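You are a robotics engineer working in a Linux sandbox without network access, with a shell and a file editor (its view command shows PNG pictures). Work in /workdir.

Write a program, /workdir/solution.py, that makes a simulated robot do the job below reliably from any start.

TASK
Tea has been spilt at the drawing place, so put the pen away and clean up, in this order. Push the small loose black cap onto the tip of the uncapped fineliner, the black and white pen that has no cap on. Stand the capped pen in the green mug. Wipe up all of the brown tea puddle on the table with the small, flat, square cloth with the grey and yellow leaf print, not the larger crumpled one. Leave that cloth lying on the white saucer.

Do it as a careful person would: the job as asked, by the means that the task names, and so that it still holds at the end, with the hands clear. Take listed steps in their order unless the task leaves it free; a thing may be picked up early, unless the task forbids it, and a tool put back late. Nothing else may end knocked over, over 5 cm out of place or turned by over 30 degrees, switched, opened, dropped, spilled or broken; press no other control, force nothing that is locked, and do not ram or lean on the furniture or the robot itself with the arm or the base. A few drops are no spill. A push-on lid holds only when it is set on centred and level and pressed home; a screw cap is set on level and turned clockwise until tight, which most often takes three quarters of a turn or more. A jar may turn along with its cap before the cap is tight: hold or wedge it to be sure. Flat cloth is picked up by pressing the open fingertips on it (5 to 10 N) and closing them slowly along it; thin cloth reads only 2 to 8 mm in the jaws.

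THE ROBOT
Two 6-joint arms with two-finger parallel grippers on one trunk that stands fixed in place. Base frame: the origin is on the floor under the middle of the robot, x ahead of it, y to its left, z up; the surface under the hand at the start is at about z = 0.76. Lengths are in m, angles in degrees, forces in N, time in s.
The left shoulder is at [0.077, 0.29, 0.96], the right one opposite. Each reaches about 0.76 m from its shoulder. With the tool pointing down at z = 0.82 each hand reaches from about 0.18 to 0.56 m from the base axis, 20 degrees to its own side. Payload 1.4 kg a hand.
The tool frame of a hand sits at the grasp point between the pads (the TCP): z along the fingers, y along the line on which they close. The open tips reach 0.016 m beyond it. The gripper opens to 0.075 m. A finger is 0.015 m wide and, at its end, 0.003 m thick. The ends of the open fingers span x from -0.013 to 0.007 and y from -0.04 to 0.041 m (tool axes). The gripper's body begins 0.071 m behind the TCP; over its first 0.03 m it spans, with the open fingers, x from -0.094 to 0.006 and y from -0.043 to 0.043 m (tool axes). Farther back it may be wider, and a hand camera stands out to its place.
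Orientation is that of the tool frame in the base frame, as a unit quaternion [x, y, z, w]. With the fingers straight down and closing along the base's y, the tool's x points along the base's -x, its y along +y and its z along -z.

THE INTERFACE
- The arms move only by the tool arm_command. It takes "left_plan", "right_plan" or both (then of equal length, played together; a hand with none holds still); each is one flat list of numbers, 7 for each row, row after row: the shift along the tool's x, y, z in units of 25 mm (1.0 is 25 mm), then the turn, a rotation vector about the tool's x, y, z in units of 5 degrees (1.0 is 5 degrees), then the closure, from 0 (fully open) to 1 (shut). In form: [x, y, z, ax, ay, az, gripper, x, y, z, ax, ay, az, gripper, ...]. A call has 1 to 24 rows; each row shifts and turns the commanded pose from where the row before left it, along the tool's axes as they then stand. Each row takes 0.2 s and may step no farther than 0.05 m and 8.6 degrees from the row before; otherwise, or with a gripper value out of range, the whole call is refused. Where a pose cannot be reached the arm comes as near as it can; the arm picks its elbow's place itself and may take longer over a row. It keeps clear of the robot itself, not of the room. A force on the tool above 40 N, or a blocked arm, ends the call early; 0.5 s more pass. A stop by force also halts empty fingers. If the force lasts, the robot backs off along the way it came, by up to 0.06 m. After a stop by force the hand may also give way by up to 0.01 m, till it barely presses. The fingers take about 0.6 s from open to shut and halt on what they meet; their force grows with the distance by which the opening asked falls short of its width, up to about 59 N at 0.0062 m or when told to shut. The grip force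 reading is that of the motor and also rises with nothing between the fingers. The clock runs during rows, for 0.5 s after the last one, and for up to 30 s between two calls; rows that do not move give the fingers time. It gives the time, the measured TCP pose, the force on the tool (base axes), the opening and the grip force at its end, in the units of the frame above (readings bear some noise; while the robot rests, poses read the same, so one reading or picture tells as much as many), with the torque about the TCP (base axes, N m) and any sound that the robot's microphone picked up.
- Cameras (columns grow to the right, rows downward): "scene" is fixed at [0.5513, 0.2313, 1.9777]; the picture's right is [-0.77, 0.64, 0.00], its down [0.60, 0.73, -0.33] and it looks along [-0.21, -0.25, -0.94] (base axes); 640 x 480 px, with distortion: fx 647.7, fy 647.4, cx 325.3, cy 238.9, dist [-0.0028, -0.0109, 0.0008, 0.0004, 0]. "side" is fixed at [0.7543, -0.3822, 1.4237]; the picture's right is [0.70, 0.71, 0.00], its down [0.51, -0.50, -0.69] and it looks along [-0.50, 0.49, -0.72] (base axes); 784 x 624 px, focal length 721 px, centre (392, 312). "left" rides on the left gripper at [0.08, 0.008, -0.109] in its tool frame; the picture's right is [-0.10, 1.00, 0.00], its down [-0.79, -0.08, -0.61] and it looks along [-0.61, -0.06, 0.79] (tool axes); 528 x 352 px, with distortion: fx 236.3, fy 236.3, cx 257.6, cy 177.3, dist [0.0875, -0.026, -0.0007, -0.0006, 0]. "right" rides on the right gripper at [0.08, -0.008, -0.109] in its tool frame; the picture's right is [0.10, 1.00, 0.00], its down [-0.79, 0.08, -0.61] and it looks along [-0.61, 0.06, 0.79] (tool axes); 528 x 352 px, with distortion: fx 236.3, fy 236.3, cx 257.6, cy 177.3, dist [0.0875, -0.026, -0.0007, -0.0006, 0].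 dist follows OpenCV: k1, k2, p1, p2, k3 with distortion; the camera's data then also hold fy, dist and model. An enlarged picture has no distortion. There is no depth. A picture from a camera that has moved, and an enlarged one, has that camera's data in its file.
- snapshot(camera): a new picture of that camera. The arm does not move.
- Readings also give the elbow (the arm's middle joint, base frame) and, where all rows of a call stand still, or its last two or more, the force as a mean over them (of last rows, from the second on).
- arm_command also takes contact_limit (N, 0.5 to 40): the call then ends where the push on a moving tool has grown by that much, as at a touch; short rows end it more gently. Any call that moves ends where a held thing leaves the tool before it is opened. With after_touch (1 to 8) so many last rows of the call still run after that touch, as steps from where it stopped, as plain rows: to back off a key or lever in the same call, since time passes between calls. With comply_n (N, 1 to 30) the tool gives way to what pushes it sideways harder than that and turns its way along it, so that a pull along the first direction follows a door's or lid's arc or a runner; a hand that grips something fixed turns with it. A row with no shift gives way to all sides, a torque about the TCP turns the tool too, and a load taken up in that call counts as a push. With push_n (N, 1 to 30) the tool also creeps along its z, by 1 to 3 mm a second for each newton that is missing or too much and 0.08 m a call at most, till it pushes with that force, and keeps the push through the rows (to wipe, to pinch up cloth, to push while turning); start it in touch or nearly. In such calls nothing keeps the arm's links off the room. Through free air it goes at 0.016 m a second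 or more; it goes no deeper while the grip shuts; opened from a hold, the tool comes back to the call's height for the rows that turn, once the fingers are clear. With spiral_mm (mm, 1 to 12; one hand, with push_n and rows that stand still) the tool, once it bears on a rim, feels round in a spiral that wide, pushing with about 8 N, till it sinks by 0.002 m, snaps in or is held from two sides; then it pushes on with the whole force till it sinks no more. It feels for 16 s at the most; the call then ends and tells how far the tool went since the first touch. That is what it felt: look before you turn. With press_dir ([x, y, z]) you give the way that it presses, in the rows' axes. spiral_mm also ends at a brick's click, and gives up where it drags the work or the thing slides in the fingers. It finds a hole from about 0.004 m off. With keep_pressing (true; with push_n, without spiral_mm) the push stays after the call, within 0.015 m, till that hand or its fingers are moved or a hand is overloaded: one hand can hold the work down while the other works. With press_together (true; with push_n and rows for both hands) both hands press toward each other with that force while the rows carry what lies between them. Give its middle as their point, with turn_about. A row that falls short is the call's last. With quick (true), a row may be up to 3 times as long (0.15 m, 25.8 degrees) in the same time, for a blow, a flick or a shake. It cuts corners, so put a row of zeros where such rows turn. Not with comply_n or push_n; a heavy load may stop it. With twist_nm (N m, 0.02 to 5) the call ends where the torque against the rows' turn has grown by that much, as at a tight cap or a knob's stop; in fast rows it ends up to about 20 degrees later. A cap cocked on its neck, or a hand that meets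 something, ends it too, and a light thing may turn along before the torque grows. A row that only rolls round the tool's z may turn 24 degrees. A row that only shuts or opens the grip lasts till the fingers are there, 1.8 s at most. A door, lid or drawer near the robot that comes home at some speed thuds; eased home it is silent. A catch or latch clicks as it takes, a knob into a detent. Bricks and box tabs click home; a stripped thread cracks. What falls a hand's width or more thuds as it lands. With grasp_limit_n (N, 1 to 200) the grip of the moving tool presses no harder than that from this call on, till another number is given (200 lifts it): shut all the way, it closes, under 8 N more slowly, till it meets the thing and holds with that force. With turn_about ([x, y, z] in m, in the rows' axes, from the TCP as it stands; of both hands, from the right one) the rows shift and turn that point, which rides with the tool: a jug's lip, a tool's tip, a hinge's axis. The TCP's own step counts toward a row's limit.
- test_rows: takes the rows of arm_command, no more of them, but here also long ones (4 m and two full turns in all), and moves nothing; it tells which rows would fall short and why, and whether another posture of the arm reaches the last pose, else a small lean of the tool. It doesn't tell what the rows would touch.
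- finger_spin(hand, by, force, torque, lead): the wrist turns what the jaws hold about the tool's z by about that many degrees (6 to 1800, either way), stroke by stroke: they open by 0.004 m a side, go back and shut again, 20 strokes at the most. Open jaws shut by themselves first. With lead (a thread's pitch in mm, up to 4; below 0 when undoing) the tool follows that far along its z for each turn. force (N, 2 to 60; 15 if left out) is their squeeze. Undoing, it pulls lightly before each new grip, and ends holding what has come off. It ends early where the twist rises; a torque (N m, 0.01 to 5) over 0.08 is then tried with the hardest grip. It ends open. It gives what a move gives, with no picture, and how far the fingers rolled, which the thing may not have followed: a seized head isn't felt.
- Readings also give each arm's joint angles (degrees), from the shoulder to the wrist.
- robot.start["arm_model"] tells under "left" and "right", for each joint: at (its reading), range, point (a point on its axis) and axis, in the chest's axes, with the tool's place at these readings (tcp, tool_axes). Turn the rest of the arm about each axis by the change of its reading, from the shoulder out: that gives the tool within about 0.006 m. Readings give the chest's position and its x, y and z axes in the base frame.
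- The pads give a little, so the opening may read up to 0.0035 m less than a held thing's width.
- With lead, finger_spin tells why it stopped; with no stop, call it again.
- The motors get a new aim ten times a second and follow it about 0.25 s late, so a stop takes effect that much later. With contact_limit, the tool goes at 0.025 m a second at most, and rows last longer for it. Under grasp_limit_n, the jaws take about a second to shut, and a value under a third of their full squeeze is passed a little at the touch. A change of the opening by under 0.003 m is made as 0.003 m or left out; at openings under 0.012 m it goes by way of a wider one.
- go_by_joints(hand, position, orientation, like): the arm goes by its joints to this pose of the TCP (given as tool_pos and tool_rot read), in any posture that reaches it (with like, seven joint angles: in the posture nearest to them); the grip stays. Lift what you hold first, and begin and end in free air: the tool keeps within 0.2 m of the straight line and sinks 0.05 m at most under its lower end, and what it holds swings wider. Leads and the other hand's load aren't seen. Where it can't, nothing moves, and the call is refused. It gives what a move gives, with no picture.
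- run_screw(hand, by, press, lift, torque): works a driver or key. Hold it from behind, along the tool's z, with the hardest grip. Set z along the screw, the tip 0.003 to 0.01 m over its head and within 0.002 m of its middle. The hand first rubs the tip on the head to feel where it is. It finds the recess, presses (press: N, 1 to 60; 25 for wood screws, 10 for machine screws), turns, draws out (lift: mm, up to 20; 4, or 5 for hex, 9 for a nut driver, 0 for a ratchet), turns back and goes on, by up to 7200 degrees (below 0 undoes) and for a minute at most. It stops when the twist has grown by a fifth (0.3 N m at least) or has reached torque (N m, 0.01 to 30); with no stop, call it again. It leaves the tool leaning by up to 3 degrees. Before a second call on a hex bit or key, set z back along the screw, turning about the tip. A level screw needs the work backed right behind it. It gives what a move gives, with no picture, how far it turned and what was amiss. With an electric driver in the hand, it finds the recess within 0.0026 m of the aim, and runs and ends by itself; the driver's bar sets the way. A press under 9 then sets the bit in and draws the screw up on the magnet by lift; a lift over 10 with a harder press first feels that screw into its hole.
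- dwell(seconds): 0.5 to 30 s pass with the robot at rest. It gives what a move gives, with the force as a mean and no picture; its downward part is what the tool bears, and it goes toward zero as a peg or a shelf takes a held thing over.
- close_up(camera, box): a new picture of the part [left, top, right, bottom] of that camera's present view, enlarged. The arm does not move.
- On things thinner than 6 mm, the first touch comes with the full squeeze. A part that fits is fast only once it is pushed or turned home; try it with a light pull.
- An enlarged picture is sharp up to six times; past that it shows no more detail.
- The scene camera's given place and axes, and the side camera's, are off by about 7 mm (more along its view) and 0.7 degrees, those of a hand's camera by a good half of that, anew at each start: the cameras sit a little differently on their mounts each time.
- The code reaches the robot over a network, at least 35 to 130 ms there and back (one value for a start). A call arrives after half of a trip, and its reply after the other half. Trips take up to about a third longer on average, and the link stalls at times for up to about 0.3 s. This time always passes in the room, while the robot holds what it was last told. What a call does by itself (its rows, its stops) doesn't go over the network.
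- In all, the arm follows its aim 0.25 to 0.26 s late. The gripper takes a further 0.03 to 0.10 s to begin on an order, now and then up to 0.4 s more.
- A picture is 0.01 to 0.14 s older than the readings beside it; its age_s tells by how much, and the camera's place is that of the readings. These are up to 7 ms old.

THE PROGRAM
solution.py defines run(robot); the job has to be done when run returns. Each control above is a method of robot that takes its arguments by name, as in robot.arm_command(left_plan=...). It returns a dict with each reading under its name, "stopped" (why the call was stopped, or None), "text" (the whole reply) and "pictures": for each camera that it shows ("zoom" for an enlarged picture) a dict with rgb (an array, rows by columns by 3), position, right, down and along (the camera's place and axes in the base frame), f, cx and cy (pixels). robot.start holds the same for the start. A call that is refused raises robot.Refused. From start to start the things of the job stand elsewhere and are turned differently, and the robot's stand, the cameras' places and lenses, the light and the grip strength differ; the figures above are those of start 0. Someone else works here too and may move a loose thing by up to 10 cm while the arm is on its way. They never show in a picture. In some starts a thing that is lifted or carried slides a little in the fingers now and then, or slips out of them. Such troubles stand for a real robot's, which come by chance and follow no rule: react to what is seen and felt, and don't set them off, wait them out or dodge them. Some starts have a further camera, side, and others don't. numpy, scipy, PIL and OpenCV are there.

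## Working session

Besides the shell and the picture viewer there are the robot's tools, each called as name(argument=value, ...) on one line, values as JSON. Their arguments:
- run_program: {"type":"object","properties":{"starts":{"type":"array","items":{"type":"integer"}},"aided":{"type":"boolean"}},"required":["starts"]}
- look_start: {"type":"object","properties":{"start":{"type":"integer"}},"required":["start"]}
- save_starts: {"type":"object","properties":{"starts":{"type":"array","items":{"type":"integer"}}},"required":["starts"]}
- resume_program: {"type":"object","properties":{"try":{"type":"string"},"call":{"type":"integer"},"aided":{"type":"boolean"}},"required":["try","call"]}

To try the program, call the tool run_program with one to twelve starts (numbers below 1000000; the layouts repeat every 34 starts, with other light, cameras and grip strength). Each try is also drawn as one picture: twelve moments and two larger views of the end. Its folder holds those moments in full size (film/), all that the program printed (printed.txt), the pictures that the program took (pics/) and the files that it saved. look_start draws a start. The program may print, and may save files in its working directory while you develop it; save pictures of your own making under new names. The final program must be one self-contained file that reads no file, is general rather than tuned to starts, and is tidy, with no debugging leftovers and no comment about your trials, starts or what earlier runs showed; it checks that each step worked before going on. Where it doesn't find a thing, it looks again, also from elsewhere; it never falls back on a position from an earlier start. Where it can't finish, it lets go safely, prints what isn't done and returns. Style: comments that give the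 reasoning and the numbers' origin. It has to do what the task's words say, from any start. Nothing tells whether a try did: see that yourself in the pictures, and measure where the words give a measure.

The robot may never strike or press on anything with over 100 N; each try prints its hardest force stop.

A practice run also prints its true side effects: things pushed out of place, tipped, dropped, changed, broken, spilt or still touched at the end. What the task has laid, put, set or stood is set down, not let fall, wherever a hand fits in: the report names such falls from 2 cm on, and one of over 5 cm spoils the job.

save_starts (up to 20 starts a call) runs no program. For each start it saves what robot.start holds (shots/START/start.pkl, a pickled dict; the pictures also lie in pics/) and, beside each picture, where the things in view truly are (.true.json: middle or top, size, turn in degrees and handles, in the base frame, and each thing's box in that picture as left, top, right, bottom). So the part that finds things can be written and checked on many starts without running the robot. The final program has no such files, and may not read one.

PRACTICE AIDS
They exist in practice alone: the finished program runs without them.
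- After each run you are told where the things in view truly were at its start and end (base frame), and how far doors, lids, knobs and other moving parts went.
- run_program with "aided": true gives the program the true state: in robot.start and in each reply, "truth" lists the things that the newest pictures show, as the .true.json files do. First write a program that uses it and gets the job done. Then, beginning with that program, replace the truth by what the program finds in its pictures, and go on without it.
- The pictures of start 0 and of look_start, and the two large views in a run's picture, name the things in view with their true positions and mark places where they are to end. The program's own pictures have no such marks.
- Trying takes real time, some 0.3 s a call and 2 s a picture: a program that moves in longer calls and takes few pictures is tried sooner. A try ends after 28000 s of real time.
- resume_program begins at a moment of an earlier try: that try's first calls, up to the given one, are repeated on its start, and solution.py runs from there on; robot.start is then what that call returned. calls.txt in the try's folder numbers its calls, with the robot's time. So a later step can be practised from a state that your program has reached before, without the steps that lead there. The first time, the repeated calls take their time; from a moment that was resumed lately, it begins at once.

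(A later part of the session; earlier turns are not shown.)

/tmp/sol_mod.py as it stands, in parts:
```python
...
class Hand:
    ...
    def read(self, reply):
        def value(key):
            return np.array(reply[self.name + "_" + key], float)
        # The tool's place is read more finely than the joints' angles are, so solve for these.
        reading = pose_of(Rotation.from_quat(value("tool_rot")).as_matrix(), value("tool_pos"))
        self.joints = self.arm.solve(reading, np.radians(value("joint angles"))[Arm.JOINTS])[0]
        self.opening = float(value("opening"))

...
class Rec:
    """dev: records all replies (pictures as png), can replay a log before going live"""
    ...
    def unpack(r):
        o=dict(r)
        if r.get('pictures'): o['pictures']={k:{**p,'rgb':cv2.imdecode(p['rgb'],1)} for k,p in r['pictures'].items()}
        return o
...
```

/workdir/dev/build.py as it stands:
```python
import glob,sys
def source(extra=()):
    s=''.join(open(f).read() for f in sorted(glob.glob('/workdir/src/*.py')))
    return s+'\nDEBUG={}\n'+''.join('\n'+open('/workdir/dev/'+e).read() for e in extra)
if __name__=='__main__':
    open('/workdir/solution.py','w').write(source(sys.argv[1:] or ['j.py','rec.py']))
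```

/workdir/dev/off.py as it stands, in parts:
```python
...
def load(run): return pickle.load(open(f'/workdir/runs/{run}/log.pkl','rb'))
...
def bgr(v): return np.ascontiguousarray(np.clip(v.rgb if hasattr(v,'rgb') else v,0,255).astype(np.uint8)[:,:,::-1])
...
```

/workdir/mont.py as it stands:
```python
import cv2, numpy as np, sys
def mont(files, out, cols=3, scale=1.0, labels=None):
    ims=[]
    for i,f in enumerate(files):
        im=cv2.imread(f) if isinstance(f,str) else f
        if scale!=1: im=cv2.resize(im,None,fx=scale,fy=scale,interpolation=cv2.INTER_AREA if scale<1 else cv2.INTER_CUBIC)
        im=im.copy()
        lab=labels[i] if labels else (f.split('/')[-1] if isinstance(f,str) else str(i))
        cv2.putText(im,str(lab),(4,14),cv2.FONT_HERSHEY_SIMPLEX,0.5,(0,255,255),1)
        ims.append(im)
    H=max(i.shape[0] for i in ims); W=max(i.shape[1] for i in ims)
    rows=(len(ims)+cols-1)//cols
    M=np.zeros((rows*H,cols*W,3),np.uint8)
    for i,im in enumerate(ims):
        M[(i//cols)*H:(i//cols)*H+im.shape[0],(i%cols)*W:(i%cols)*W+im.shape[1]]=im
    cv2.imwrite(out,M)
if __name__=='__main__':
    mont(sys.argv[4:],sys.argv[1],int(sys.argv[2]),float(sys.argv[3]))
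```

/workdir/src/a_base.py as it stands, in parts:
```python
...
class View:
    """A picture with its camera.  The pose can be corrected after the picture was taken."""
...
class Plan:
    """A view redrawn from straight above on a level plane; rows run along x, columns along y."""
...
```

```bash
cd /workdir; cat src/c_rods.py src/d_find.py; cat dev/crops.py dev/sheet.py dev/rec.py
```

```text
# ---------------------------------------------------------------------------------- pen and cap

SEEN = 0.25         # an outline with less contrast than this is not there


class Rod:
    """The pen or its cap.  `front` is the pen's tip or the cap's mouth; `axis` points out there."""

    def __init__(self, front, axis, length, radius=ROD_RADIUS):
        self.front, self.axis, self.length, self.radius = np.array(front, float), unit(axis), length, radius

    def at(self, back):
        """The point of the axis so far behind the front."""
        return self.front - np.multiply.outer(back, self.axis)

    @property
    def middle(self):
        return self.at(self.length / 2)

    @property
    def stands(self):
        return abs(self.axis[2]) > 0.9

    def reversed(self):
        return Rod(self.at(self.length), -self.axis, self.length, self.radius)

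    def moved(self, pose):
        return Rod(apply(pose, self.front), pose[:3, :3] @ self.axis, self.length, self.radius)


def woodiness(view, point):
    """1 on the wood round the point; 0 on what is far darker or lacks its brown, as the label does."""
    red, brown = view.rgb[..., 0].astype(np.float32), brownness(view.rgb)
    reach = int(0.007 / view.pixel_size(point)) + 1
    most = cv2.dilate(cv2.blur(brown, (reach, reach)), np.ones((2 * reach + 1,) * 2, np.uint8))
    brown = np.minimum(brown / np.maximum(0.8 * cv2.blur(most, (reach, reach)), 1.5), 1)
    usual = blur_within(red, brown ** 3, reach)
    return np.minimum(brown, ramp(red / (usual + 1), 0.25, 0.9))


class Outline:
    """Where a rod's outline is looked for: along both sides at some places, and round some ends."""

    def __init__(self, places, radii, ends=()):
        self.places, self.radii, self.ends = places, np.broadcast_to(radii, places.shape), ends

    @classmethod
    def of_pen(cls, last, ends=()):
        places = np.append(np.arange(0.009, 0.0149, 0.001), np.arange(0.016, last, 0.0028))
        return cls(places, np.interp(places, *PEN_PROFILE), ends)

    @classmethod
    def of_cap(cls, last, ends):
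        places = 0.001 + (last - 0.001) * np.linspace(0, 1, 10) ** 2      # most where the clip has ended
        return cls(places, ROD_RADIUS, ends)

    def parts(self, fronts, axes, camera):
        """For a stack of rods, each part's points as that camera sees them, and the way outward."""
        fronts, axes = fronts[:, None], axes[:, None]
        rays = unit(fronts - axes * self.places.mean() - camera)
        across = unit(np.cross(axes, rays))
        centres = fronts - axes * self.places[:, None]
        for side in (-1, 1):
            yield centres + side * across * self.radii[:, None], side * across
        bulge = np.cross(across, axes) * np.sign(np.sum(axes * rays, axis=2, keepdims=True))
        angles = np.radians([-50, -25, 0, 25, 50])[:, None]
        for place in self.ends:
            way = 1 if place == 0 else -1
            rim = across * np.sin(angles) - way * bulge * np.cos(angles)
            yield fronts - axes * place + ROD_RADIUS * rim, way * np.cross(rays, across)

    def contrast(self, fronts, axes, view, wood, gap):
        """For each part, how much more like wood it is `gap` outside the outline than inside.
        NaN for a part that lies outside the picture."""
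        shares = []
        for points, outward in self.parts(fronts, axes, view.position):
            outer, inner = (cv2.remap(wood, view.project(points + way * gap * outward).astype(np.float32),
                                      None, cv2.INTER_LINEAR, borderValue=np.nan) for way in (1, -1))
            shares.append(np.ma.masked_invalid(outer - inner).mean(axis=1).filled(np.nan))
        return np.array(shares)

    def fit(self, rod, views, frame, spread):
        """Move the rod so that it lies on its outline in all the views.

        `spread` tells how far it is likely off: shifts along and turns about the axes of `frame`.
        Now and then it is off by far more, so the draws and their penalty have long tails.
        The search draws many rods and narrows round the best, while the pictures are sharpened.
        Gives the rod and its outline's contrast: 0.4 or more if it is there, near 0 if not.
        """
        local, spread = rod.moved(np.linalg.inv(frame)), np.array(spread, float)
        woods = [woodiness(view, rod.middle) for view in views]
        random = np.random.default_rng(0)
        draws = random.normal(size=(6000, 6)) * random.choice([1, 2, 4], size=(6000, 6))
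        for gap in (0.0025, 0.002, 0.0015, 0.0012, 0.001, 0.0008, 0.0007, 0.0007):
            poses = frame @ pose_of(turn(draws[:, 3:] * spread[3:]), draws[:, :3] * spread[:3])
            fronts, axes = poses[:, :3, :3] @ local.front + poses[:, :3, 3], poses[:, :3, :3] @ local.axis
            smooth = [blur(wood, 0.6 * gap / view.pixel_size(rod.middle)) for view, wood in zip(views, woods)]
            shares = np.vstack([self.contrast(fronts, axes, view, wood, gap)
                                for view, wood in zip(views, smooth)])
            order = np.argsort(0.008 * np.log1p(draws ** 2).sum(axis=1) - np.nan_to_num(shares, nan=SEEN).mean(axis=0))
            elite = draws[order[:40]]
            pairs = random.integers(40, size=(3, 1000))
            draws = np.vstack([elite, elite[pairs[0] // 2] + 0.5 * (elite[pairs[1]] - elite[pairs[2]])])
        best = order[:1]
        shares = np.ravel([self.contrast(fronts[best], axes[best], view, wood, 0.003)     # clears the clip
                           for view, wood in zip(views, smooth)])
        DEBUG['fit'] = shares
        shares = shares[np.isfinite(shares)]
        contrast = (shares.min() + shares.mean()) / 2 if len(shares) >= 2 * len(views) else 0.0
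        return Rod(fronts[best[0]], axes[best[0]], rod.length), contrast

    def fit_on_table(self, rod, views, slack):
        turning = 0.0 if rod.stands else 2 * slack / rod.length
        return self.fit(rod, views, pose_of(np.eye(3), rod.middle), [slack, slack, 0, 0, 0, turning])


WHOLE_PEN = Outline.of_pen(PEN_LENGTH - 0.002, [PEN_LENGTH])
WHOLE_CAP = Outline.of_cap(CAP_LENGTH - 0.0015, [0, CAP_LENGTH])
CAPPED_PEN = Outline(np.linspace(0.002, CAPPED_LENGTH - 0.002, 40), ROD_RADIUS, [0, CAPPED_LENGTH])
PEN_FRONT = Outline.of_pen(0.055)       # what stands out of the fingers
CAP_FRONT = Outline.of_cap(0.010, [0])


# ---------------------------------------------------------------------------------- finding things

def stripe(heading, half_length, half_width, step):
    """A square stencil that is 1 on a stripe along `heading` through its middle."""
    x, y = np.mgrid[-54:55, -54:55] * step
    along = np.abs(x * np.cos(heading) + y * np.sin(heading))
    across = np.abs(y * np.cos(heading) - x * np.sin(heading))
    return ramp(np.minimum(half_length - along, half_width - across), -step / 2, step / 2)


def cover(feature, stencil):
    """The mean of a feature under the stencil, for each place of the stencil."""
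    return cv2.filter2D(feature, -1, stencil / stencil.sum(), borderType=cv2.BORDER_CONSTANT)


def best_place(score):
    place = np.unravel_index(np.argmax(score), score.shape)
    return float(score[place]), place


def find_long_rod(view, area, outline, length):
    """A pen lying on the table: a dull stripe with wood on both sides.  Its label may face down."""
    plan = Plan(view, area, ROD_RADIUS, 0.0015)
    dull = plan.dullness()
    wood = (1 - dull) * plan.seen
    best = (0.0, None, None)
    for heading in np.radians(np.arange(0, 180, 4)):
        def part(half_length, half_width):
            return stripe(heading, half_length, half_width, plan.step)
        flanks = part(length / 2 + 0.01, 0.013) - part(length / 2 + 0.003, 0.007)
        score, place = best_place(cover(dull, part(length / 2 - 0.006, 0.003)) * cover(wood, flanks) ** 2)
        if score > best[0]:
            best = (score, place, heading)
    score, place, heading = best
    DEBUG['pen'] = score
    if score < 0.4:
        return None
    rod = Rod(on_table(plan.xy(*place), ROD_RADIUS) + level(heading) * length / 2, level(heading), length)
    fits = [outline.fit_on_table(way, [view], 0.002) for way in (rod, rod.reversed())]
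    DEBUG['ways'] = [round(float(f[1]), 2) for f in fits]
    rod, contrast = max(fits, key=lambda fit: fit[1])
    return rod if contrast > SEEN else None


def find_pen(view, area=WORK_AREA):
    return find_long_rod(view, area, WHOLE_PEN, PEN_LENGTH)


def find_capped_pen(view, area=WORK_AREA):
    return find_long_rod(view, area, CAPPED_PEN, CAPPED_LENGTH)


def find_cap(view, area=WORK_AREA):
    """The cap, standing or lying on the table: a dull spot of its outline with wood all round."""
    plan = Plan(view, area, ROD_RADIUS)
    dull = morph(plan.dullness() > 0.5, cv2.MORPH_OPEN, 7)
    lighter = plan.light - plan.wood_level(plan.light)
    other = morph(plan.redness < 0.6 * plan.wood_level(plan.redness), cv2.MORPH_OPEN, 3) | dull
    best = (SEEN, None)
    for spot in blobs(dull, 55):
        if spot.sum() > 750 or np.median(lighter[spot]) > 0.4:
            continue
        crowded = other[morph(spot, cv2.MORPH_DILATE, 25) & ~morph(spot, cv2.MORPH_DILATE, 11)].mean()
        if crowded > 0.25:
            continue
        rows, columns = np.nonzero(spot)
        ray = on_table(plan.xy(rows.mean(), columns.mean()), ROD_RADIUS) - view.position
        longest = np.linalg.eigh(np.cov(rows, columns))[1][:, 1]
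        for height, axis in ((CAP_LENGTH / 2, -UP), (ROD_RADIUS, np.append(longest, 0.0))):
            middle = view.position + ray * (TABLE_Z + height - view.position[2]) / ray[2]
            cap, contrast = WHOLE_CAP.fit_on_table(Rod(middle + axis * CAP_LENGTH / 2, axis, CAP_LENGTH),
                                                   [view], 0.001)
            DEBUG.setdefault('caps', []).append((round(float(contrast - crowded), 2), cap.middle.round(3), cap, DEBUG['fit']))
            if contrast - crowded > best[0]:
                best = (contrast - crowded, cap)
    return best[1]


def ring(inner, outer, step):
    reach = int(outer / step) + 2
    radius = np.hypot(*np.mgrid[-reach:reach + 1, -reach:reach + 1]) * step
    return ramp(np.minimum(radius - inner, outer - radius), -step / 2, step / 2)


def greenness(plan):
    """1 on the mug's glaze; leaves and stalks are yellower."""
    return ramp(-plan.redness, 0.15, 0.4) * ramp(plan.yellowness, 0.1, 0.3) * plan.seen


Mug = collections.namedtuple("Mug", "foot handle")      # the middle of its foot, and its handle's direction


def handle_of(view, foot):
    """Toward the green that shows beside the mug's body; if none does, the handle is behind that."""
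    plan = Plan(view, area_round(foot, 0.1), MUG_HEIGHT / 2)
    rays = plan.points - view.position
    heights = np.linspace(-MUG_HEIGHT / 2, MUG_HEIGHT / 2, 9)[:, None, None, None]
    passing = np.linalg.norm((plan.points + rays / rays[..., 2:] * heights - foot)[..., :2], axis=-1).min(axis=0)
    beside = (greenness(plan) > 0.5) & (passing > MUG_RADIUS + 0.004) & (passing < 2.1 * MUG_RADIUS)
    toward = plan.points[beside].mean(axis=0) - foot if beside.sum() > 30 else foot - view.position
    return level(heading_of(toward))


def find_mug(view, area=WORK_AREA):
    """At the rim's height the mug's pale inside shows as a disc, with green beside it."""
    plan = Plan(view, area, MUG_HEIGHT)
    green = greenness(plan)
    pale = ramp(np.abs(plan.redness), 0.3, 0.18) * ramp(plan.warmth, 0.6, 0.4) * plan.seen
    pale *= ramp(plan.light - plan.wood_level(plan.light), -0.5, -0.2)
    near_green = ramp(cover(green, ring(MUG_RADIUS - 0.002, MUG_RADIUS + 0.03, plan.step)), 0.005, 0.04)
    edge = (cover(pale, ring(MUG_RADIUS - 0.008, MUG_RADIUS - 0.003, plan.step))
            - cover(pale, ring(MUG_RADIUS, MUG_RADIUS + 0.005, plan.step)))
    score, place = best_place(edge * near_green * cover(pale, ring(-1, MUG_RADIUS - 0.004, plan.step)))
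    DEBUG['mug'] = score
    foot = on_table(plan.xy(*place))
    return Mug(foot, handle_of(view, foot)) if score > 0.3 else None


def pen_in_mug(view, foot):
    """Whether the pale ring of the mug's rim is broken by something black that leans on it."""
    radii = np.arange(MUG_RADIUS - 0.008, MUG_RADIUS, 0.0005)[:, None, None]
    colours, seen = view.sample(circle(foot + MUG_HEIGHT * UP, radii, 240))
    rim = colours.mean(axis=2).max(axis=0)[seen.all(axis=0)]
    DEBUG['in mug'] = round(float(np.sort(rim)[3] / np.median(rim)), 2)
    return len(rim) > 120 and np.sum(rim < 0.55 * np.median(rim)) > 3


def find_saucer(view, area=WORK_AREA):
    """The middle of the saucer's foot: a white disc whose edge is round nearly all the way."""
    plan = Plan(view, area, SAUCER_HEIGHT, 0.0015)
    white = plan.whiteness()
    edge = (cover(white, ring(SAUCER_RADIUS - 0.006, SAUCER_RADIUS - 0.001, plan.step))
            - cover(white, ring(SAUCER_RADIUS + 0.001, SAUCER_RADIUS + 0.006, plan.step)))
    score, place = best_place(edge * cover(white, ring(-1, SAUCER_RADIUS - 0.004, plan.step)))
    DEBUG['saucer'] = score
    return on_table(plan.xy(*place)) if score > 0.55 else None


def find_cloth(view, area=WORK_AREA):
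    """The table's points under the leaf print: a patch full of grey strokes, with some yellow."""
    plan = Plan(view, area, CLOTH_HEIGHT)
    green = morph(morph(greenness(plan) > 0.5, cv2.MORPH_OPEN, 5), cv2.MORPH_DILATE, 7)
    odd = (plan.redness < 0.5 * plan.wood_level(plan.redness, 0.05)) & plan.seen & ~green
    core = morph(morph(odd, cv2.MORPH_CLOSE, 3), cv2.MORPH_ERODE, 3)
    light = blur(plan.light, 0.6)
    grey = ramp(plan.warmth / plan.wood_level(plan.warmth, 0.05), 0.5, 0.3)
    strokes = ramp(cv2.morphologyEx(light, cv2.MORPH_CLOSE, np.ones((7, 7))) - light, 0.04, 0.2) * grey * core
    busy = blur(strokes, 5)
    yellow = (plan.yellowness - 1.5 * plan.redness > 0.12) & (plan.light > plan.wood_level(plan.light) + 0.2)
    white_around = cover(plan.whiteness(), ring(0.068, 0.085, plan.step))       # as round a picture on paper
    best = (330, None)                  # the print scores 800 even when crumpled
    for patch in blobs(morph(morph(busy > 0.16, cv2.MORPH_CLOSE, 15), cv2.MORPH_OPEN, 17), 700):
        whole = morph(patch, cv2.MORPH_DILATE, 11) & morph(odd, cv2.MORPH_OPEN, 13)
        beside_mug = green[morph(patch, cv2.MORPH_DILATE, 31)].mean()
        score = strokes[patch].sum() * ramp(yellow[patch].mean(), -0.02, 0.03)
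        score *= ramp(beside_mug, 0.15, 0.0) * ramp(np.median(white_around[patch]), 0.45, 0.25)
        DEBUG.setdefault('cloths', []).append((plan.points[patch].mean(0), round(float(score)), int(whole.sum()), round(float(yellow[patch].mean()), 2), round(float(np.median(white_around[patch])), 2)))
        if whole.sum() * plan.step ** 2 < 2.5 * CLOTH_SIDE ** 2 and score > best[0]:
            best = (score, plan.points[whole])
    return best[1]


def wetness(plan):
    """About 1 where tea lies, 0 on dry wood, and NaN on other things; and where that is no glint.

    The wood shows through tea darker, and more olive than in a shadow; or a lamp glints on it.
    """
    def excess(channel):
        return channel - plan.wood_level(channel, 0.06)
    matt = plan.wood & (excess(plan.light) < 0.3) & (excess(plan.redness) > -0.4 * plan.redness)
    white = plan.whiteness() > 0.4
    for patch in blobs(morph(white, cv2.MORPH_CLOSE, 5), 300):      # too large or too coloured for a glint?
        if patch.sum() > 4500 or np.median(plan.warmth[patch]) > 0.35 * np.median(plan.warmth[matt]):
            white &= ~patch
    tea = np.clip(excess(plan.yellowness - 1.8 * plan.redness - 0.25 * plan.light) / 0.2, -1, 1)
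    glint = np.where(morph(white, cv2.MORPH_DILATE, 9) & plan.seen, 1, np.nan)
    return np.where(matt, tea, glint).astype(np.float32), matt


def steepest_edge(image, place):
    """The smooth closed line round a pixel across which the image falls most: that fall, and its inside."""
    angles, radii = np.radians(np.arange(0, 360, 3)), np.arange(12, 64)
    pixels = np.array(place)[:, None, None] + np.array([np.cos(angles), np.sin(angles)])[..., None] * radii
    rays = map_coordinates(image, pixels, order=1)
    falls = rays[:, :-4] - rays[:, 4:]
    bends = 0.02 * np.subtract.outer(radii[2:-2], radii[2:-2]) ** 2
    total, came_from = 0.0 * falls[0], []
    for fall in np.vstack([falls, falls]):      # go round twice and keep the middle, whose ends meet
        came_from.append(np.argmax(total - bends, axis=1))
        total = np.max(total - bends, axis=1) + fall
    edge = [np.argmax(total)]
    for choice in came_from[:0:-1]:
        edge.insert(0, choice[edge[0]])
    turns = np.arange(len(angles)) + len(angles) // 2
    turns, edge = turns % len(angles), np.array(edge)[turns]
    outline = np.round(pixels[::-1, turns, edge + 2].T).astype(np.int32)
    return np.median(falls[turns, edge]), cv2.fillPoly(np.zeros(image.shape, np.uint8), [outline], 1) > 0


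def find_puddle(view, area=WORK_AREA):
    """The table's points under the puddle: wet and evenly dark within a disc, and dry wood round that."""
    plan = Plan(view, area)
    tea, matt = wetness(plan)
    known, tea = np.isfinite(tea).astype(np.float32), np.nan_to_num(tea)
    inner, whole, outer = (ring(*radii, plan.step) for radii in ((-1, 0.028), (-1, 0.036), (0.048, 0.062)))
    share, light, square = (cover((matt & (tea > 0.5)) * plan.light ** k, whole) + 1e-6 for k in range(3))
    likely = ramp(square / share - (light / share) ** 2, 0.16 ** 2, 0.11 ** 2) * ramp(share, 0.02, 0.1)
    likely *= ramp(cover(known, whole), 0.85, 0.97) * ramp(cover(matt * known, outer), 0.5, 0.8)
    scores = (cover(tea, inner) - cover(tea, outer)) * likely
    DEBUG['puddles'] = (scores.copy(), plan); DEBUG['cands'] = []
    best = (0.3, None)
    for _ in range(3):          # a shadow may look as wet, but its edge is soft
        score, place = best_place(scores)
        sharpness, inside = steepest_edge(blur(tea, 0.8), place)
        DEBUG['cands'].append((plan.xy(*place), score, sharpness))
        if score * sharpness > best[0]:
            best = (score * sharpness, plan.points[inside])
        scores[morph(inside, cv2.MORPH_DILATE, 31)] = 0
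    return best[1]


def tea_left(before, after, puddle):
    """Where tea lies after wiping: in the puddle where little has changed, and round it in new drops."""
    plans = [Plan(view, area_round(puddle.mean(axis=0), 0.11)) for view in (before, after)]
    was_wet = np.zeros(plans[0].seen.shape, bool)
    was_wet[tuple(np.round(plans[0].index(puddle)).astype(int).T)] = True
    drying = wetness(plans[0])[0] - wetness(plans[1])[0]
    known = np.isfinite(drying)
    drying = blur_within(np.nan_to_num(drying), known, 1.0)
    drying -= np.median(drying[known & ~morph(was_wet, cv2.MORPH_DILATE, 15)])
    full = max(np.percentile(drying[was_wet], 75), 0.5)
    DEBUG['tea'] = (drying * known / 5, was_wet, plans)
    wet = morph(was_wet, cv2.MORPH_ERODE, 5) & (drying < 0.35 * full)
    wet |= morph(was_wet, cv2.MORPH_DILATE, 101) & (drying < -0.3 * full)
    return plans[0].points[morph(wet & known, cv2.MORPH_OPEN, 3)]


FINDERS = {"pen": find_pen, "cap": find_cap, "capped pen": find_capped_pen, "mug": find_mug,
           "saucer": find_saucer, "cloth": find_cloth, "puddle": find_puddle}
import sys,pickle; sys.path.insert(0,'/workdir')
from mont import mont
import cv2
ims=[];lab=[]
for run in sys.argv[3:]:
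    for l,im in pickle.load(open(f'/workdir/runs/{run}/crops.pkl','rb')):
        ims.append(cv2.resize(im,(int(sys.argv[2]),)*2,interpolation=cv2.INTER_AREA)); lab.append(run.split('start')[1]+':'+l)
mont(ims,'/workdir/v/a.png',int(sys.argv[1]),labels=lab)
exec(open('/workdir/dev/off.py').read())
run=sys.argv[1] if sys.argv[1]!='-' else sorted(os.listdir('/workdir/runs'))[-1]
cams=sys.argv[2].split(','); lo,hi=int(sys.argv[3]),int(sys.argv[4]); cols=int(sys.argv[5]); w=int(sys.argv[6])
V=[x for x in views(load(run)) if x[1] in cams and lo<=x[0]<=hi]
mont([cv2.resize(bgr(v),(w,int(w*v.size[1]/v.size[0])),interpolation=cv2.INTER_AREA) for n,c,nm,v in V],'/workdir/v/a.png',cols,labels=[f'{n} {c}' for n,c,nm,v in V])
import pickle, time, os, traceback
np.set_printoptions(precision=4,suppress=True,linewidth=200)
class Rec:
    """dev: records all replies (pictures as png), can replay a log before going live"""
    Refused=Exception
    def __init__(s,robot,replay=None,upto=0):
        s.r=robot; s.log=[]; s.truth=[]; s.n=0; s.replay=replay; s.upto=upto
        s.start=s.unpack(replay[0]['r']) if replay else robot.start
        if robot is not None: s.Refused=robot.Refused
        s.keep('start',{},s.start); DEBUG['rec']=s
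    def pack(s,r):
        o=dict(r)
        if r.get('pictures'): o['pictures']={k:{**p,'rgb':cv2.imencode('.png',np.ascontiguousarray(p['rgb']),[cv2.IMWRITE_PNG_COMPRESSION,1])[1]} for k,p in r['pictures'].items()}
        return o
    @staticmethod
    def unpack(r):
        o=dict(r)
        if r.get('pictures'): o['pictures']={k:{**p,'rgb':cv2.imdecode(p['rgb'],1)} for k,p in r['pictures'].items()}
        return o
    def keep(s,name,kw,r):
        if r.get('truth'): s.truth=r['truth']+s.truth[:100]
        if 'time' in r: s.time=r['time']; s.last=r
        s.log.append(dict(n=s.n,name=name,kw=kw,r=s.pack(r)))
    def __getattr__(s,name):
        def call(**kw):
            s.n+=1
            if s.replay and s.n<=s.upto:
                e=s.replay[s.n]
                assert e['name']==name,('replay differs',s.n,e['name'],name)
                r=s.unpack(e['r'])
            else: r=getattr(s.r,name)(**kw)
            s.keep(name,kw,r)
            if r.get('stopped'): print('  [%d] stopped:'%s.n,r['stopped'])
            return r
        return call
    def T(s,name,key='centre'):
        for t in s.truth:
            if t['name']==name and key in t: return t
    def save(s): pickle.dump(s.log,open('log.pkl','wb'))
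def note(*a):
    r=DEBUG.get('rec')
    if r and r.replay and r.n<r.upto: return
    print('[%d %.0fs]'%(r.n,r.time) if r else '',*a)
def run(robot):
    rp=globals().get('REPLAY')
    rec=Rec(robot,pickle.load(open('/workdir/runs/%s/log.pkl'%rp[0],'rb')),rp[1]) if rp else Rec(robot)
    try: experiment(rec)
    except Exception: print(traceback.format_exc())
    finally: rec.save()
```

```bash
cd /workdir; python3 dev/crops.py 6 230 023_start320; sed -n 55,75p runs/023_start320/calls.txt | cut -c1-200; cat runs/023_start320/printed.txt
```

```text
55 74.6 s arm_command
56 75.5 s arm_command
57 75.6 s close_up
58 75.7 s close_up
59 78.4 s arm_command
60 80.6 s arm_command
61 80.7 s close_up
62 80.8 s close_up
63 82.2 s arm_command
64 83.8 s arm_command
65 90.0 s arm_command
66 90.1 s snapshot
67 90.9 s snapshot
68 93.1 s arm_command
69 94.3 s arm_command
70 96.1 s arm_command
71 101.7 s arm_command
72 102.8 s arm_command
73 106.2 s arm_command
74 106.3 s snapshot
75 106.5 s close_up
[72 103s] While capping the pen, the cap is not seen where the hand should hold it.
[79 110s] While capping the pen, the cap lies out of reach.
[80 114s] While capping the pen, the cap lies out of reach.
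[81 117s] While capping the pen, the cap lies out of reach.
[82 121s] While capping the pen, the cap lies out of reach.
[83 124s] While capping the pen, the cap lies out of reach.
Not done: capping the pen, standing the pen in the mug
[144 264s] tea [0, 0] cpu 50
```

View /workdir/v/a.png

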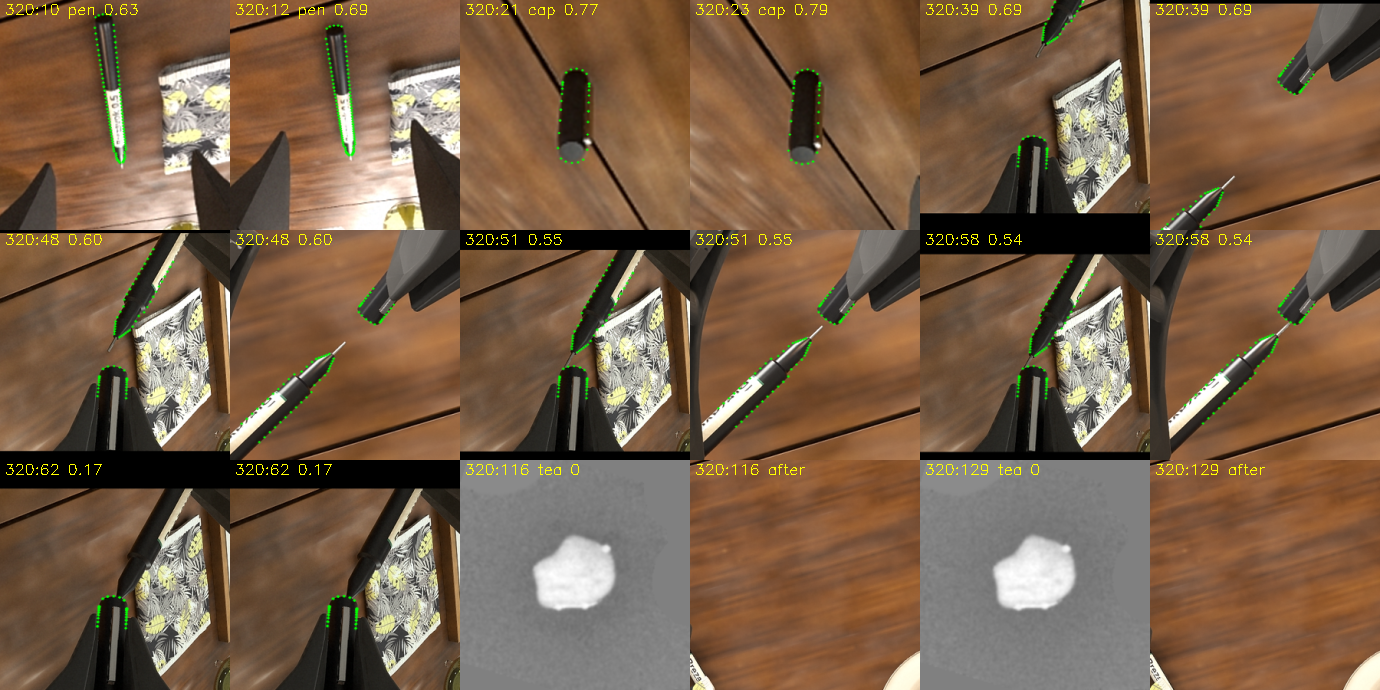

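```bash
cd /workdir; ls runs/023_start320 | head -20; cat dev/off.py; for d in runs/020_* runs/023_*; do echo "$d: $(grep -m1 ' | cap' $d/fine.txt | cut -c1-170)"; done; grep -h -E "bare|NOT loc|While" runs/023_*/fine.txt | cut -c1-100 | head -30
```

```text
calls.txt
crops.pkl
film
film.png
fine.txt
log.pkl
pics
printed.txt
solution.py
import sys,pickle,os,glob,json,time
sys.path.insert(0,'/workdir/dev'); sys.path.insert(0,'/workdir')
import build, numpy as np, cv2
from mont import mont
import types
src=build.source(['rec.py']); open('/tmp/sol_mod.py','w').write(src)
exec(compile(src,'/tmp/sol_mod.py','exec'),globals())
DEBUG['located']=lambda *a:None
def load(run): return pickle.load(open(f'/workdir/runs/{run}/log.pkl','rb'))
def views(log): return [(e['n'],e['kw'].get('camera'),e['name'],View(list(Rec.unpack(e['r'])['pictures'].values())[0])) for e in log[1:] if e['r'].get('pictures')]
def bgr(v): return np.ascontiguousarray(np.clip(v.rgb if hasattr(v,'rgb') else v,0,255).astype(np.uint8)[:,:,::-1])
def joint_log(log,name):
    """commanded and read joints per arm_command"""
    rec=Rec(None,log,0); h=Hand(types.SimpleNamespace(robot=rec),name); C=h.arm.pose(h.joints); out=[]
    for e in log[1:]:
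        if e['name']=='arm_command':
            for r in np.reshape(e['kw'].get(name+'_plan',[]),(-1,7)): C=C@pose_of(turn(np.radians(r[3:6]*5)),r[:3]*0.025)
            h.read(e['r']); out.append((e['n'],len(e['kw'].get(name+'_plan',[]))//7,h.arm.solve(C,h.joints)[0],h.joints.copy(),e))
    return out,h
def mm(x): return (np.asarray(x)*1000).round(1)
def survey_of(run):
    """first survey of a run, by replay"""
    f=f'/tmp/survey_{run}.pkl'
    if os.path.exists(f):
        d=pickle.load(open(f,'rb')); v=View.__new__(View); v.__dict__.update(d); return v
    log=load(run); V=views(log); first=[x for x in V if x[1]=='scene' and x[2]=='snapshot'][0][0]
    rec=Rec(None,log,10**6); rec.n=first-1
    e=Eyes.__new__(Eyes); e.rig=types.SimpleNamespace(hands=[]); e.robot=rec; e.first={'scene':View(rec.start['pictures']['scene'])}
    v=e.survey(); pickle.dump(v.__dict__,open(f,'wb')); return v
def overlay(v,items,centre,reach,size=300):
    """crop of view round a point with outlines [(Outline,Rod)]"""
    c=v.project(centre); r=reach/v.pixel_size(centre); k=size/(2*r)
    M=np.array([[k,0,size/2-k*c[0]],[0,k,size/2-k*c[1]]]); im=cv2.warpAffine(bgr(v),M,(size,size),flags=cv2.INTER_CUBIC)
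    for o,rod in items:
        for pts,_ in o.parts(rod.front[None],rod.axis[None],v.position):
            for p in v.project(pts[0])@M[:,:2].T+M[:,2]: cv2.circle(im,tuple(np.round(p*4).astype(int).tolist()),4,(0,255,0),-1,cv2.LINE_AA,2)
    return im
def walk(run,upto=10**6):
    """go through a log as the program would: n -> (view with corrected pose, {hand: pose}, truth)"""
    log=load(run); rec=Rec(None,log,10**6); rig=Rig(rec); eyes=Eyes(rig); eyes.map=TableMap(survey_of(run)); out={}
    while rec.n+1<min(len(log),upto+1):
        e=log[rec.n+1]; v=None
        if e['name']=='snapshot' and e['kw']['camera'] in('left','right'): v=eyes.look(getattr(rig,e['kw']['camera']))
        elif e['name']=='snapshot': v=eyes.whole(e['kw']['camera'])
        elif e['name']=='close_up': v=View(rec.close_up()['pictures']['zoom']); v.pose=eyes.camera(e['kw']['camera']).pose
        else:
            r=getattr(rec,e['name'])()
            if 'left_tool_pos' in r: [h.read(r) for h in rig.hands]
        if v is not None: out[rec.n]=(v,{h.name:h.pose for h in rig.hands},list(rec.truth[:40]))
    return out,rig,eyes
def tr(truth,name): return next(t for t in truth if t['name']==name and 'centre' in t and t['centre'][1]<0.33)

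def surveys(run):
    """all surveys of a run, by replay: [(n, view)]"""
    f=f'/tmp/surveys_{run}.pkl'
    if not os.path.exists(f):
        log=load(run); out=[]
        for k,e in enumerate(log[:-2]):
            if e['name']=='snapshot' and e['kw']['camera']=='scene' and log[k+1]['name']=='close_up' and log[k+2]['name']=='close_up':
                rec=Rec(None,log,10**6); rec.n=k-1
                y=Eyes.__new__(Eyes); y.rig=types.SimpleNamespace(hands=[]); y.robot=rec; y.first={'scene':View(rec.start['pictures']['scene'])}
                try: v=y.survey()
                except AssertionError: continue
                v.rgb=np.clip(v.rgb,0,255).astype(np.uint8); out.append((k,v.__dict__))
        pickle.dump(out,open(f,'wb'))
    res=[]
    for k,d in pickle.load(open(f,'rb')): v=View.__new__(View); v.__dict__.update(d); res.append((k,v))
    return res
runs/020_start101: [40 63s]  | cap [0.2 0.1 0.2] 0.0 c0.63 | cap [-0.1 -0.8 -2.3] 0.1 c0.96 | pen [-2.4 -0.4  2.3] 0.4 c0.82
runs/020_start102: [43 64s]  | cap [-0.1  0.  -0.4] 0.0 c0.94 | cap [0.8 0.9 1.7] 0.2 c0.89 | pen [-3.6 -0.6  1.1] 0.4 c0.67
runs/020_start103: [43 65s]  | cap [-0.  -0.2 -0.2] 0.2 c0.89 | cap [-1.   0.6  0.4] 0.1 c0.93 | pen [-0.2 -1.1  1.7] 0.7 c0.56
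runs/020_start104: [44 71s]  | cap [-0.1  0.  -0.7] 0.0 c0.75 | cap [2.1 0.3 0.8] 0.1 c0.96 | pen [-1.2  1.6 -1.9] 0.2 c0.72
runs/020_start105: 
runs/020_start106: [42 67s]  | cap [ 0.2 -0.1 -0.1] 0.1 c0.93 | cap [ 0.9 -0.1 -0.9] 0.1 c0.84 | pen [-0.8 -0.3  1.3] 0.1 c0.82
runs/020_start107: [41 60s]  | cap [ 0.5 -0.3  0.2] 0.2 c0.91 | cap [-1.1 -0.3 -1.4] 0.0 c0.91 | pen [1.3 0.1 1.6] 1.0 c0.29
runs/020_start108: [43 66s]  | cap [ 0.   0.  -2.9] 0.0 c0.80 | cap [0.8 0.2 0.4] 0.0 c0.99 | pen [-3.1 -1.6  2.7] 0.3 c0.85
runs/023_start319: [40 64s]  | cap [-0.2 -0.1 -0.6] 0.1 c0.87 | cap [-0.9  0.6  0.1] 0.1 c0.95 | pen [-3.   0.5 -1. ] 0.4 c0.44
runs/023_start320: [39 60s]  | cap [-3.7  0.1  0.4] 0.0 c0.33 | cap [-3.9 -0.   0.7] 0.3 c0.35 | cap [0.4 0.4 0.8] 0.1 c0.94 | pen [-2.8 -2.9 -0. ] 0.0 c0.69
runs/023_start322: [43 65s]  | cap [-0.4 -0.4 -0.3] 0.1 c0.91 | cap [-0.5  0.9  0.6] 0.1 c0.99 | pen [ 0.3  1.1 -0.9] 0.2 c0.79
runs/023_start323: [39 64s]  | cap [-0.7 -0.4 -0.4] 0.2 c0.85 | cap [-0.2  0.5  0.3] 0.1 c0.96 | pen [-1.3  0.6  0.6] 0.5 c0.70
runs/023_start324: [40 64s]  | cap [-1.5 -0.6 -0.2] 0.0 c0.85 | cap [-0.5  0.4  0.3] 0.3 c0.87 | pen [-1.3 -0.4 -0.7] 0.2 c0.60
runs/023_start326: [41 62s]  | cap [ 0.1 -0.1  0. ] 0.0 c0.94 | cap [-0.1 -0.4 -0.5] 0.0 c0.97 | pen [-3.1  0.4  0.4] 0.3 c0.60
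runs/023_start327: [40 63s]  | cap [-0.4 -0.2 -0.3] 0.2 c0.66 | cap [1.1 0.1 1.1] 0.0 c0.99 | pen [-1.7 -0.4  0.6] 0.1 c0.84
runs/023_start329: [39 65s]  | cap [-0.2 -0.3 -0.2] 0.0 c0.84 | cap [-0.6 -0.1 -0.5] 0.1 c0.87 | pen [-1.9  0.1 -0.9] 0.3 c0.62
runs/023_start330: [41 66s]  | cap [-0.6 -0.1 -0.4] 0.1 c0.93 | cap [-0.5 -0.1 -1.6] 0.1 c0.86 | pen [-1.2 -1.1 -0.8] 0.1 c0.64
runs/023_start331: [43 63s]  | cap [ 0.3 -0.   0.2] 0.1 c0.95 | cap [0.4 0.1 0.1] 0.2 c0.90 | pen [-2.4 -0.3  1.5] 0.2 c0.71
runs/023_start332: [39 62s]  | cap [-0.2  0.1 -0.5] 0.1 c0.46 | cap [-0.3  0.1 -0.7] 0.2 c0.45 | cap [ 0.2 -0.7 -0.5] 0.2 c0.54 | pen [-3.1 -0.2  0.8] 0.1 c0.68
runs/023_start333: [51 72s]  | cap [-0.2 -1.6 -0.1] 0.2 c0.95 | cap [0.1 0.4 0.2] 0.3 c0.95 | pen [-1.4  0.3  0.2] 0.1 c0.77
[72 103s] While capping the pen, the cap is not seen where the hand should hold it.
[79 110s] While capping the pen, the cap lies out of reach.
[80 114s] While capping the pen, the cap lies out of reach.
[81 117s] While capping the pen, the cap lies out of reach.
[82 121s] While capping the pen, the cap lies out of reach.
[83 124s] While capping the pen, the cap lies out of reach.
[81 131s] NOT located right (33, 62)
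[85 134s] NOT located right (35, 53)
```

```bash
cd /workdir; cat > dev/t22.py <<'E'
exec(open('/workdir/dev/off.py').read())
ims=[];lab=[]
for run in sorted(r for r in os.listdir('runs') if r[:3] in sys.argv[1:]):
    log=load(run); a=View(Rec.unpack(log[0]['r'])['pictures']['scene'])
    b=next(View(Rec.unpack(e['r'])['pictures']['scene']) for e in log[1:] if e['name']=='snapshot' and e['kw']['camera']=='scene')
    A,B=(Plan(v,(0.2,0.7,-0.45,0.35),0,0.003).rgb for v in (a,b))
    d=np.abs(A-B*np.median(A/(B+1))).max(2)
    ims.append(cv2.cvtColor(np.clip(d*4,0,255).astype(np.uint8),cv2.COLOR_GRAY2BGR)[::-1,::-1]//2+bgr(B)[::-1,::-1]//2); lab.append(run)
mont(ims,'v/a.png',5,labels=lab)
E
python3 dev/t22.py 020 023
```

```text
(no output)
```

View /workdir/v/a.png

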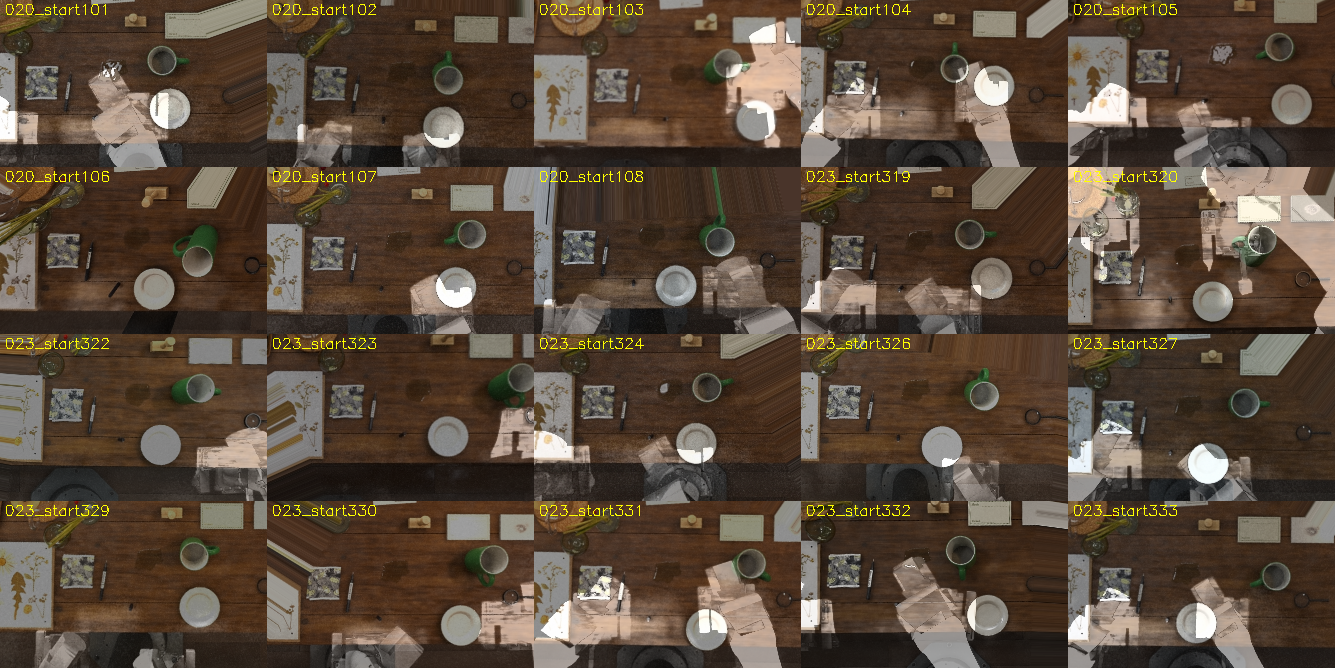

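```bash
cd /workdir; cat dev/dry.py dev/ed.py
```

```text
# offline dry run of the whole flow with perception faked
import sys; sys.argv=[sys.argv[0]]+sys.argv[1:]
exec(open('/workdir/dev/sim.py').read().split("if __name__")[0])
for k in('located','pick','meet','tip','cloth','wet','bare'): DEBUG[k]=lambda *a:None
DEBUG['say']=print; DEBUG['fine_']=lambda *a:(print('   ',a[0],*([a[1][0],a[1][1].min(),a[1][2].round(2)] if isinstance(a[1],tuple) else a[1:])) if os.environ.get('V') else None)
TableMap.shows_wood=lambda s,v,p:0.0
Outline.fit=lambda s,rod,*a:(rod,0.6)
def dry(k,change=None):
    job,f=setup(k); e=job.eyes; world=dict(job.places)
    def look(h): v=e.camera(h.name); v.located=True; return v
    e.look=look; e.whole=e.camera; e.close=lambda n,*a:e.camera(n); e.survey=lambda *a:e.camera('scene')
    G=globals(); G['pen_in_mug']=lambda *a:job.room.stood_pen is not None; G['tea_left']=lambda *a:np.zeros((0,3))
    for n in FINDERS: FINDERS[n]=lambda v,n=n:world.get(n)
    old=Hand.release if not hasattr(Hand,'rel0') else Hand.rel0; Hand.rel0=old
    def release(h,*a):
        if h.holds=='cloth': world['cloth']=world['cloth']-world['cloth'].mean(0)+on_table(h.pose[:3,3])
        elif h.holds:
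            r=h.rod; ax=r.axis if r.stands else unit(r.axis*[1,1,0]); world[h.holds]=r if r.stands else Rod(on_table(r.middle,0.005)+ax*r.length/2,ax,r.length)
            if os.environ.get('V'): print('    released',h.holds,h.name,r.middle.round(3),r.axis.round(2))
        old(h,*a)
    Hand.release=release
    def join(c): c.measure(); c.left.go(c.pen_pose(TILT,c.AIM)); c.brace(); c.guide(0.0,np.array([0.023,0,0]),(0,0,0)); c.pulse(15); return True
    Capping.join=join; job.world=world
    if change: change(job)
    return job
def whole(job):
    out=[]
    for s in(job.cap_pen,job.stand_pen,job.wipe_tea,job.leave_cloth,job.let_go): t=time.time(); out.append('%s %.0f'%(job.attempt(s.__name__,s,2),time.time()-t))
    return out
if __name__=='__main__':
    for k in sys.argv[1:]: print(k,whole(dry(int(k))))
def sub(f,a,b,n=1):
    f='/workdir/'+f; s=open(f).read(); assert s.count(a)>=1,(f,a); open(f,'w').write(s.replace(a,b) if n==0 else s.replace(a,b,n))
def between(f,a,b,new):
    """replace from marker a up to (not including) marker b"""
    f='/workdir/'+f; s=open(f).read(); i=s.index(a); j=s.index(b,i+1) if b else len(s); open(f,'w').write(s[:i]+new+s[j:])
```

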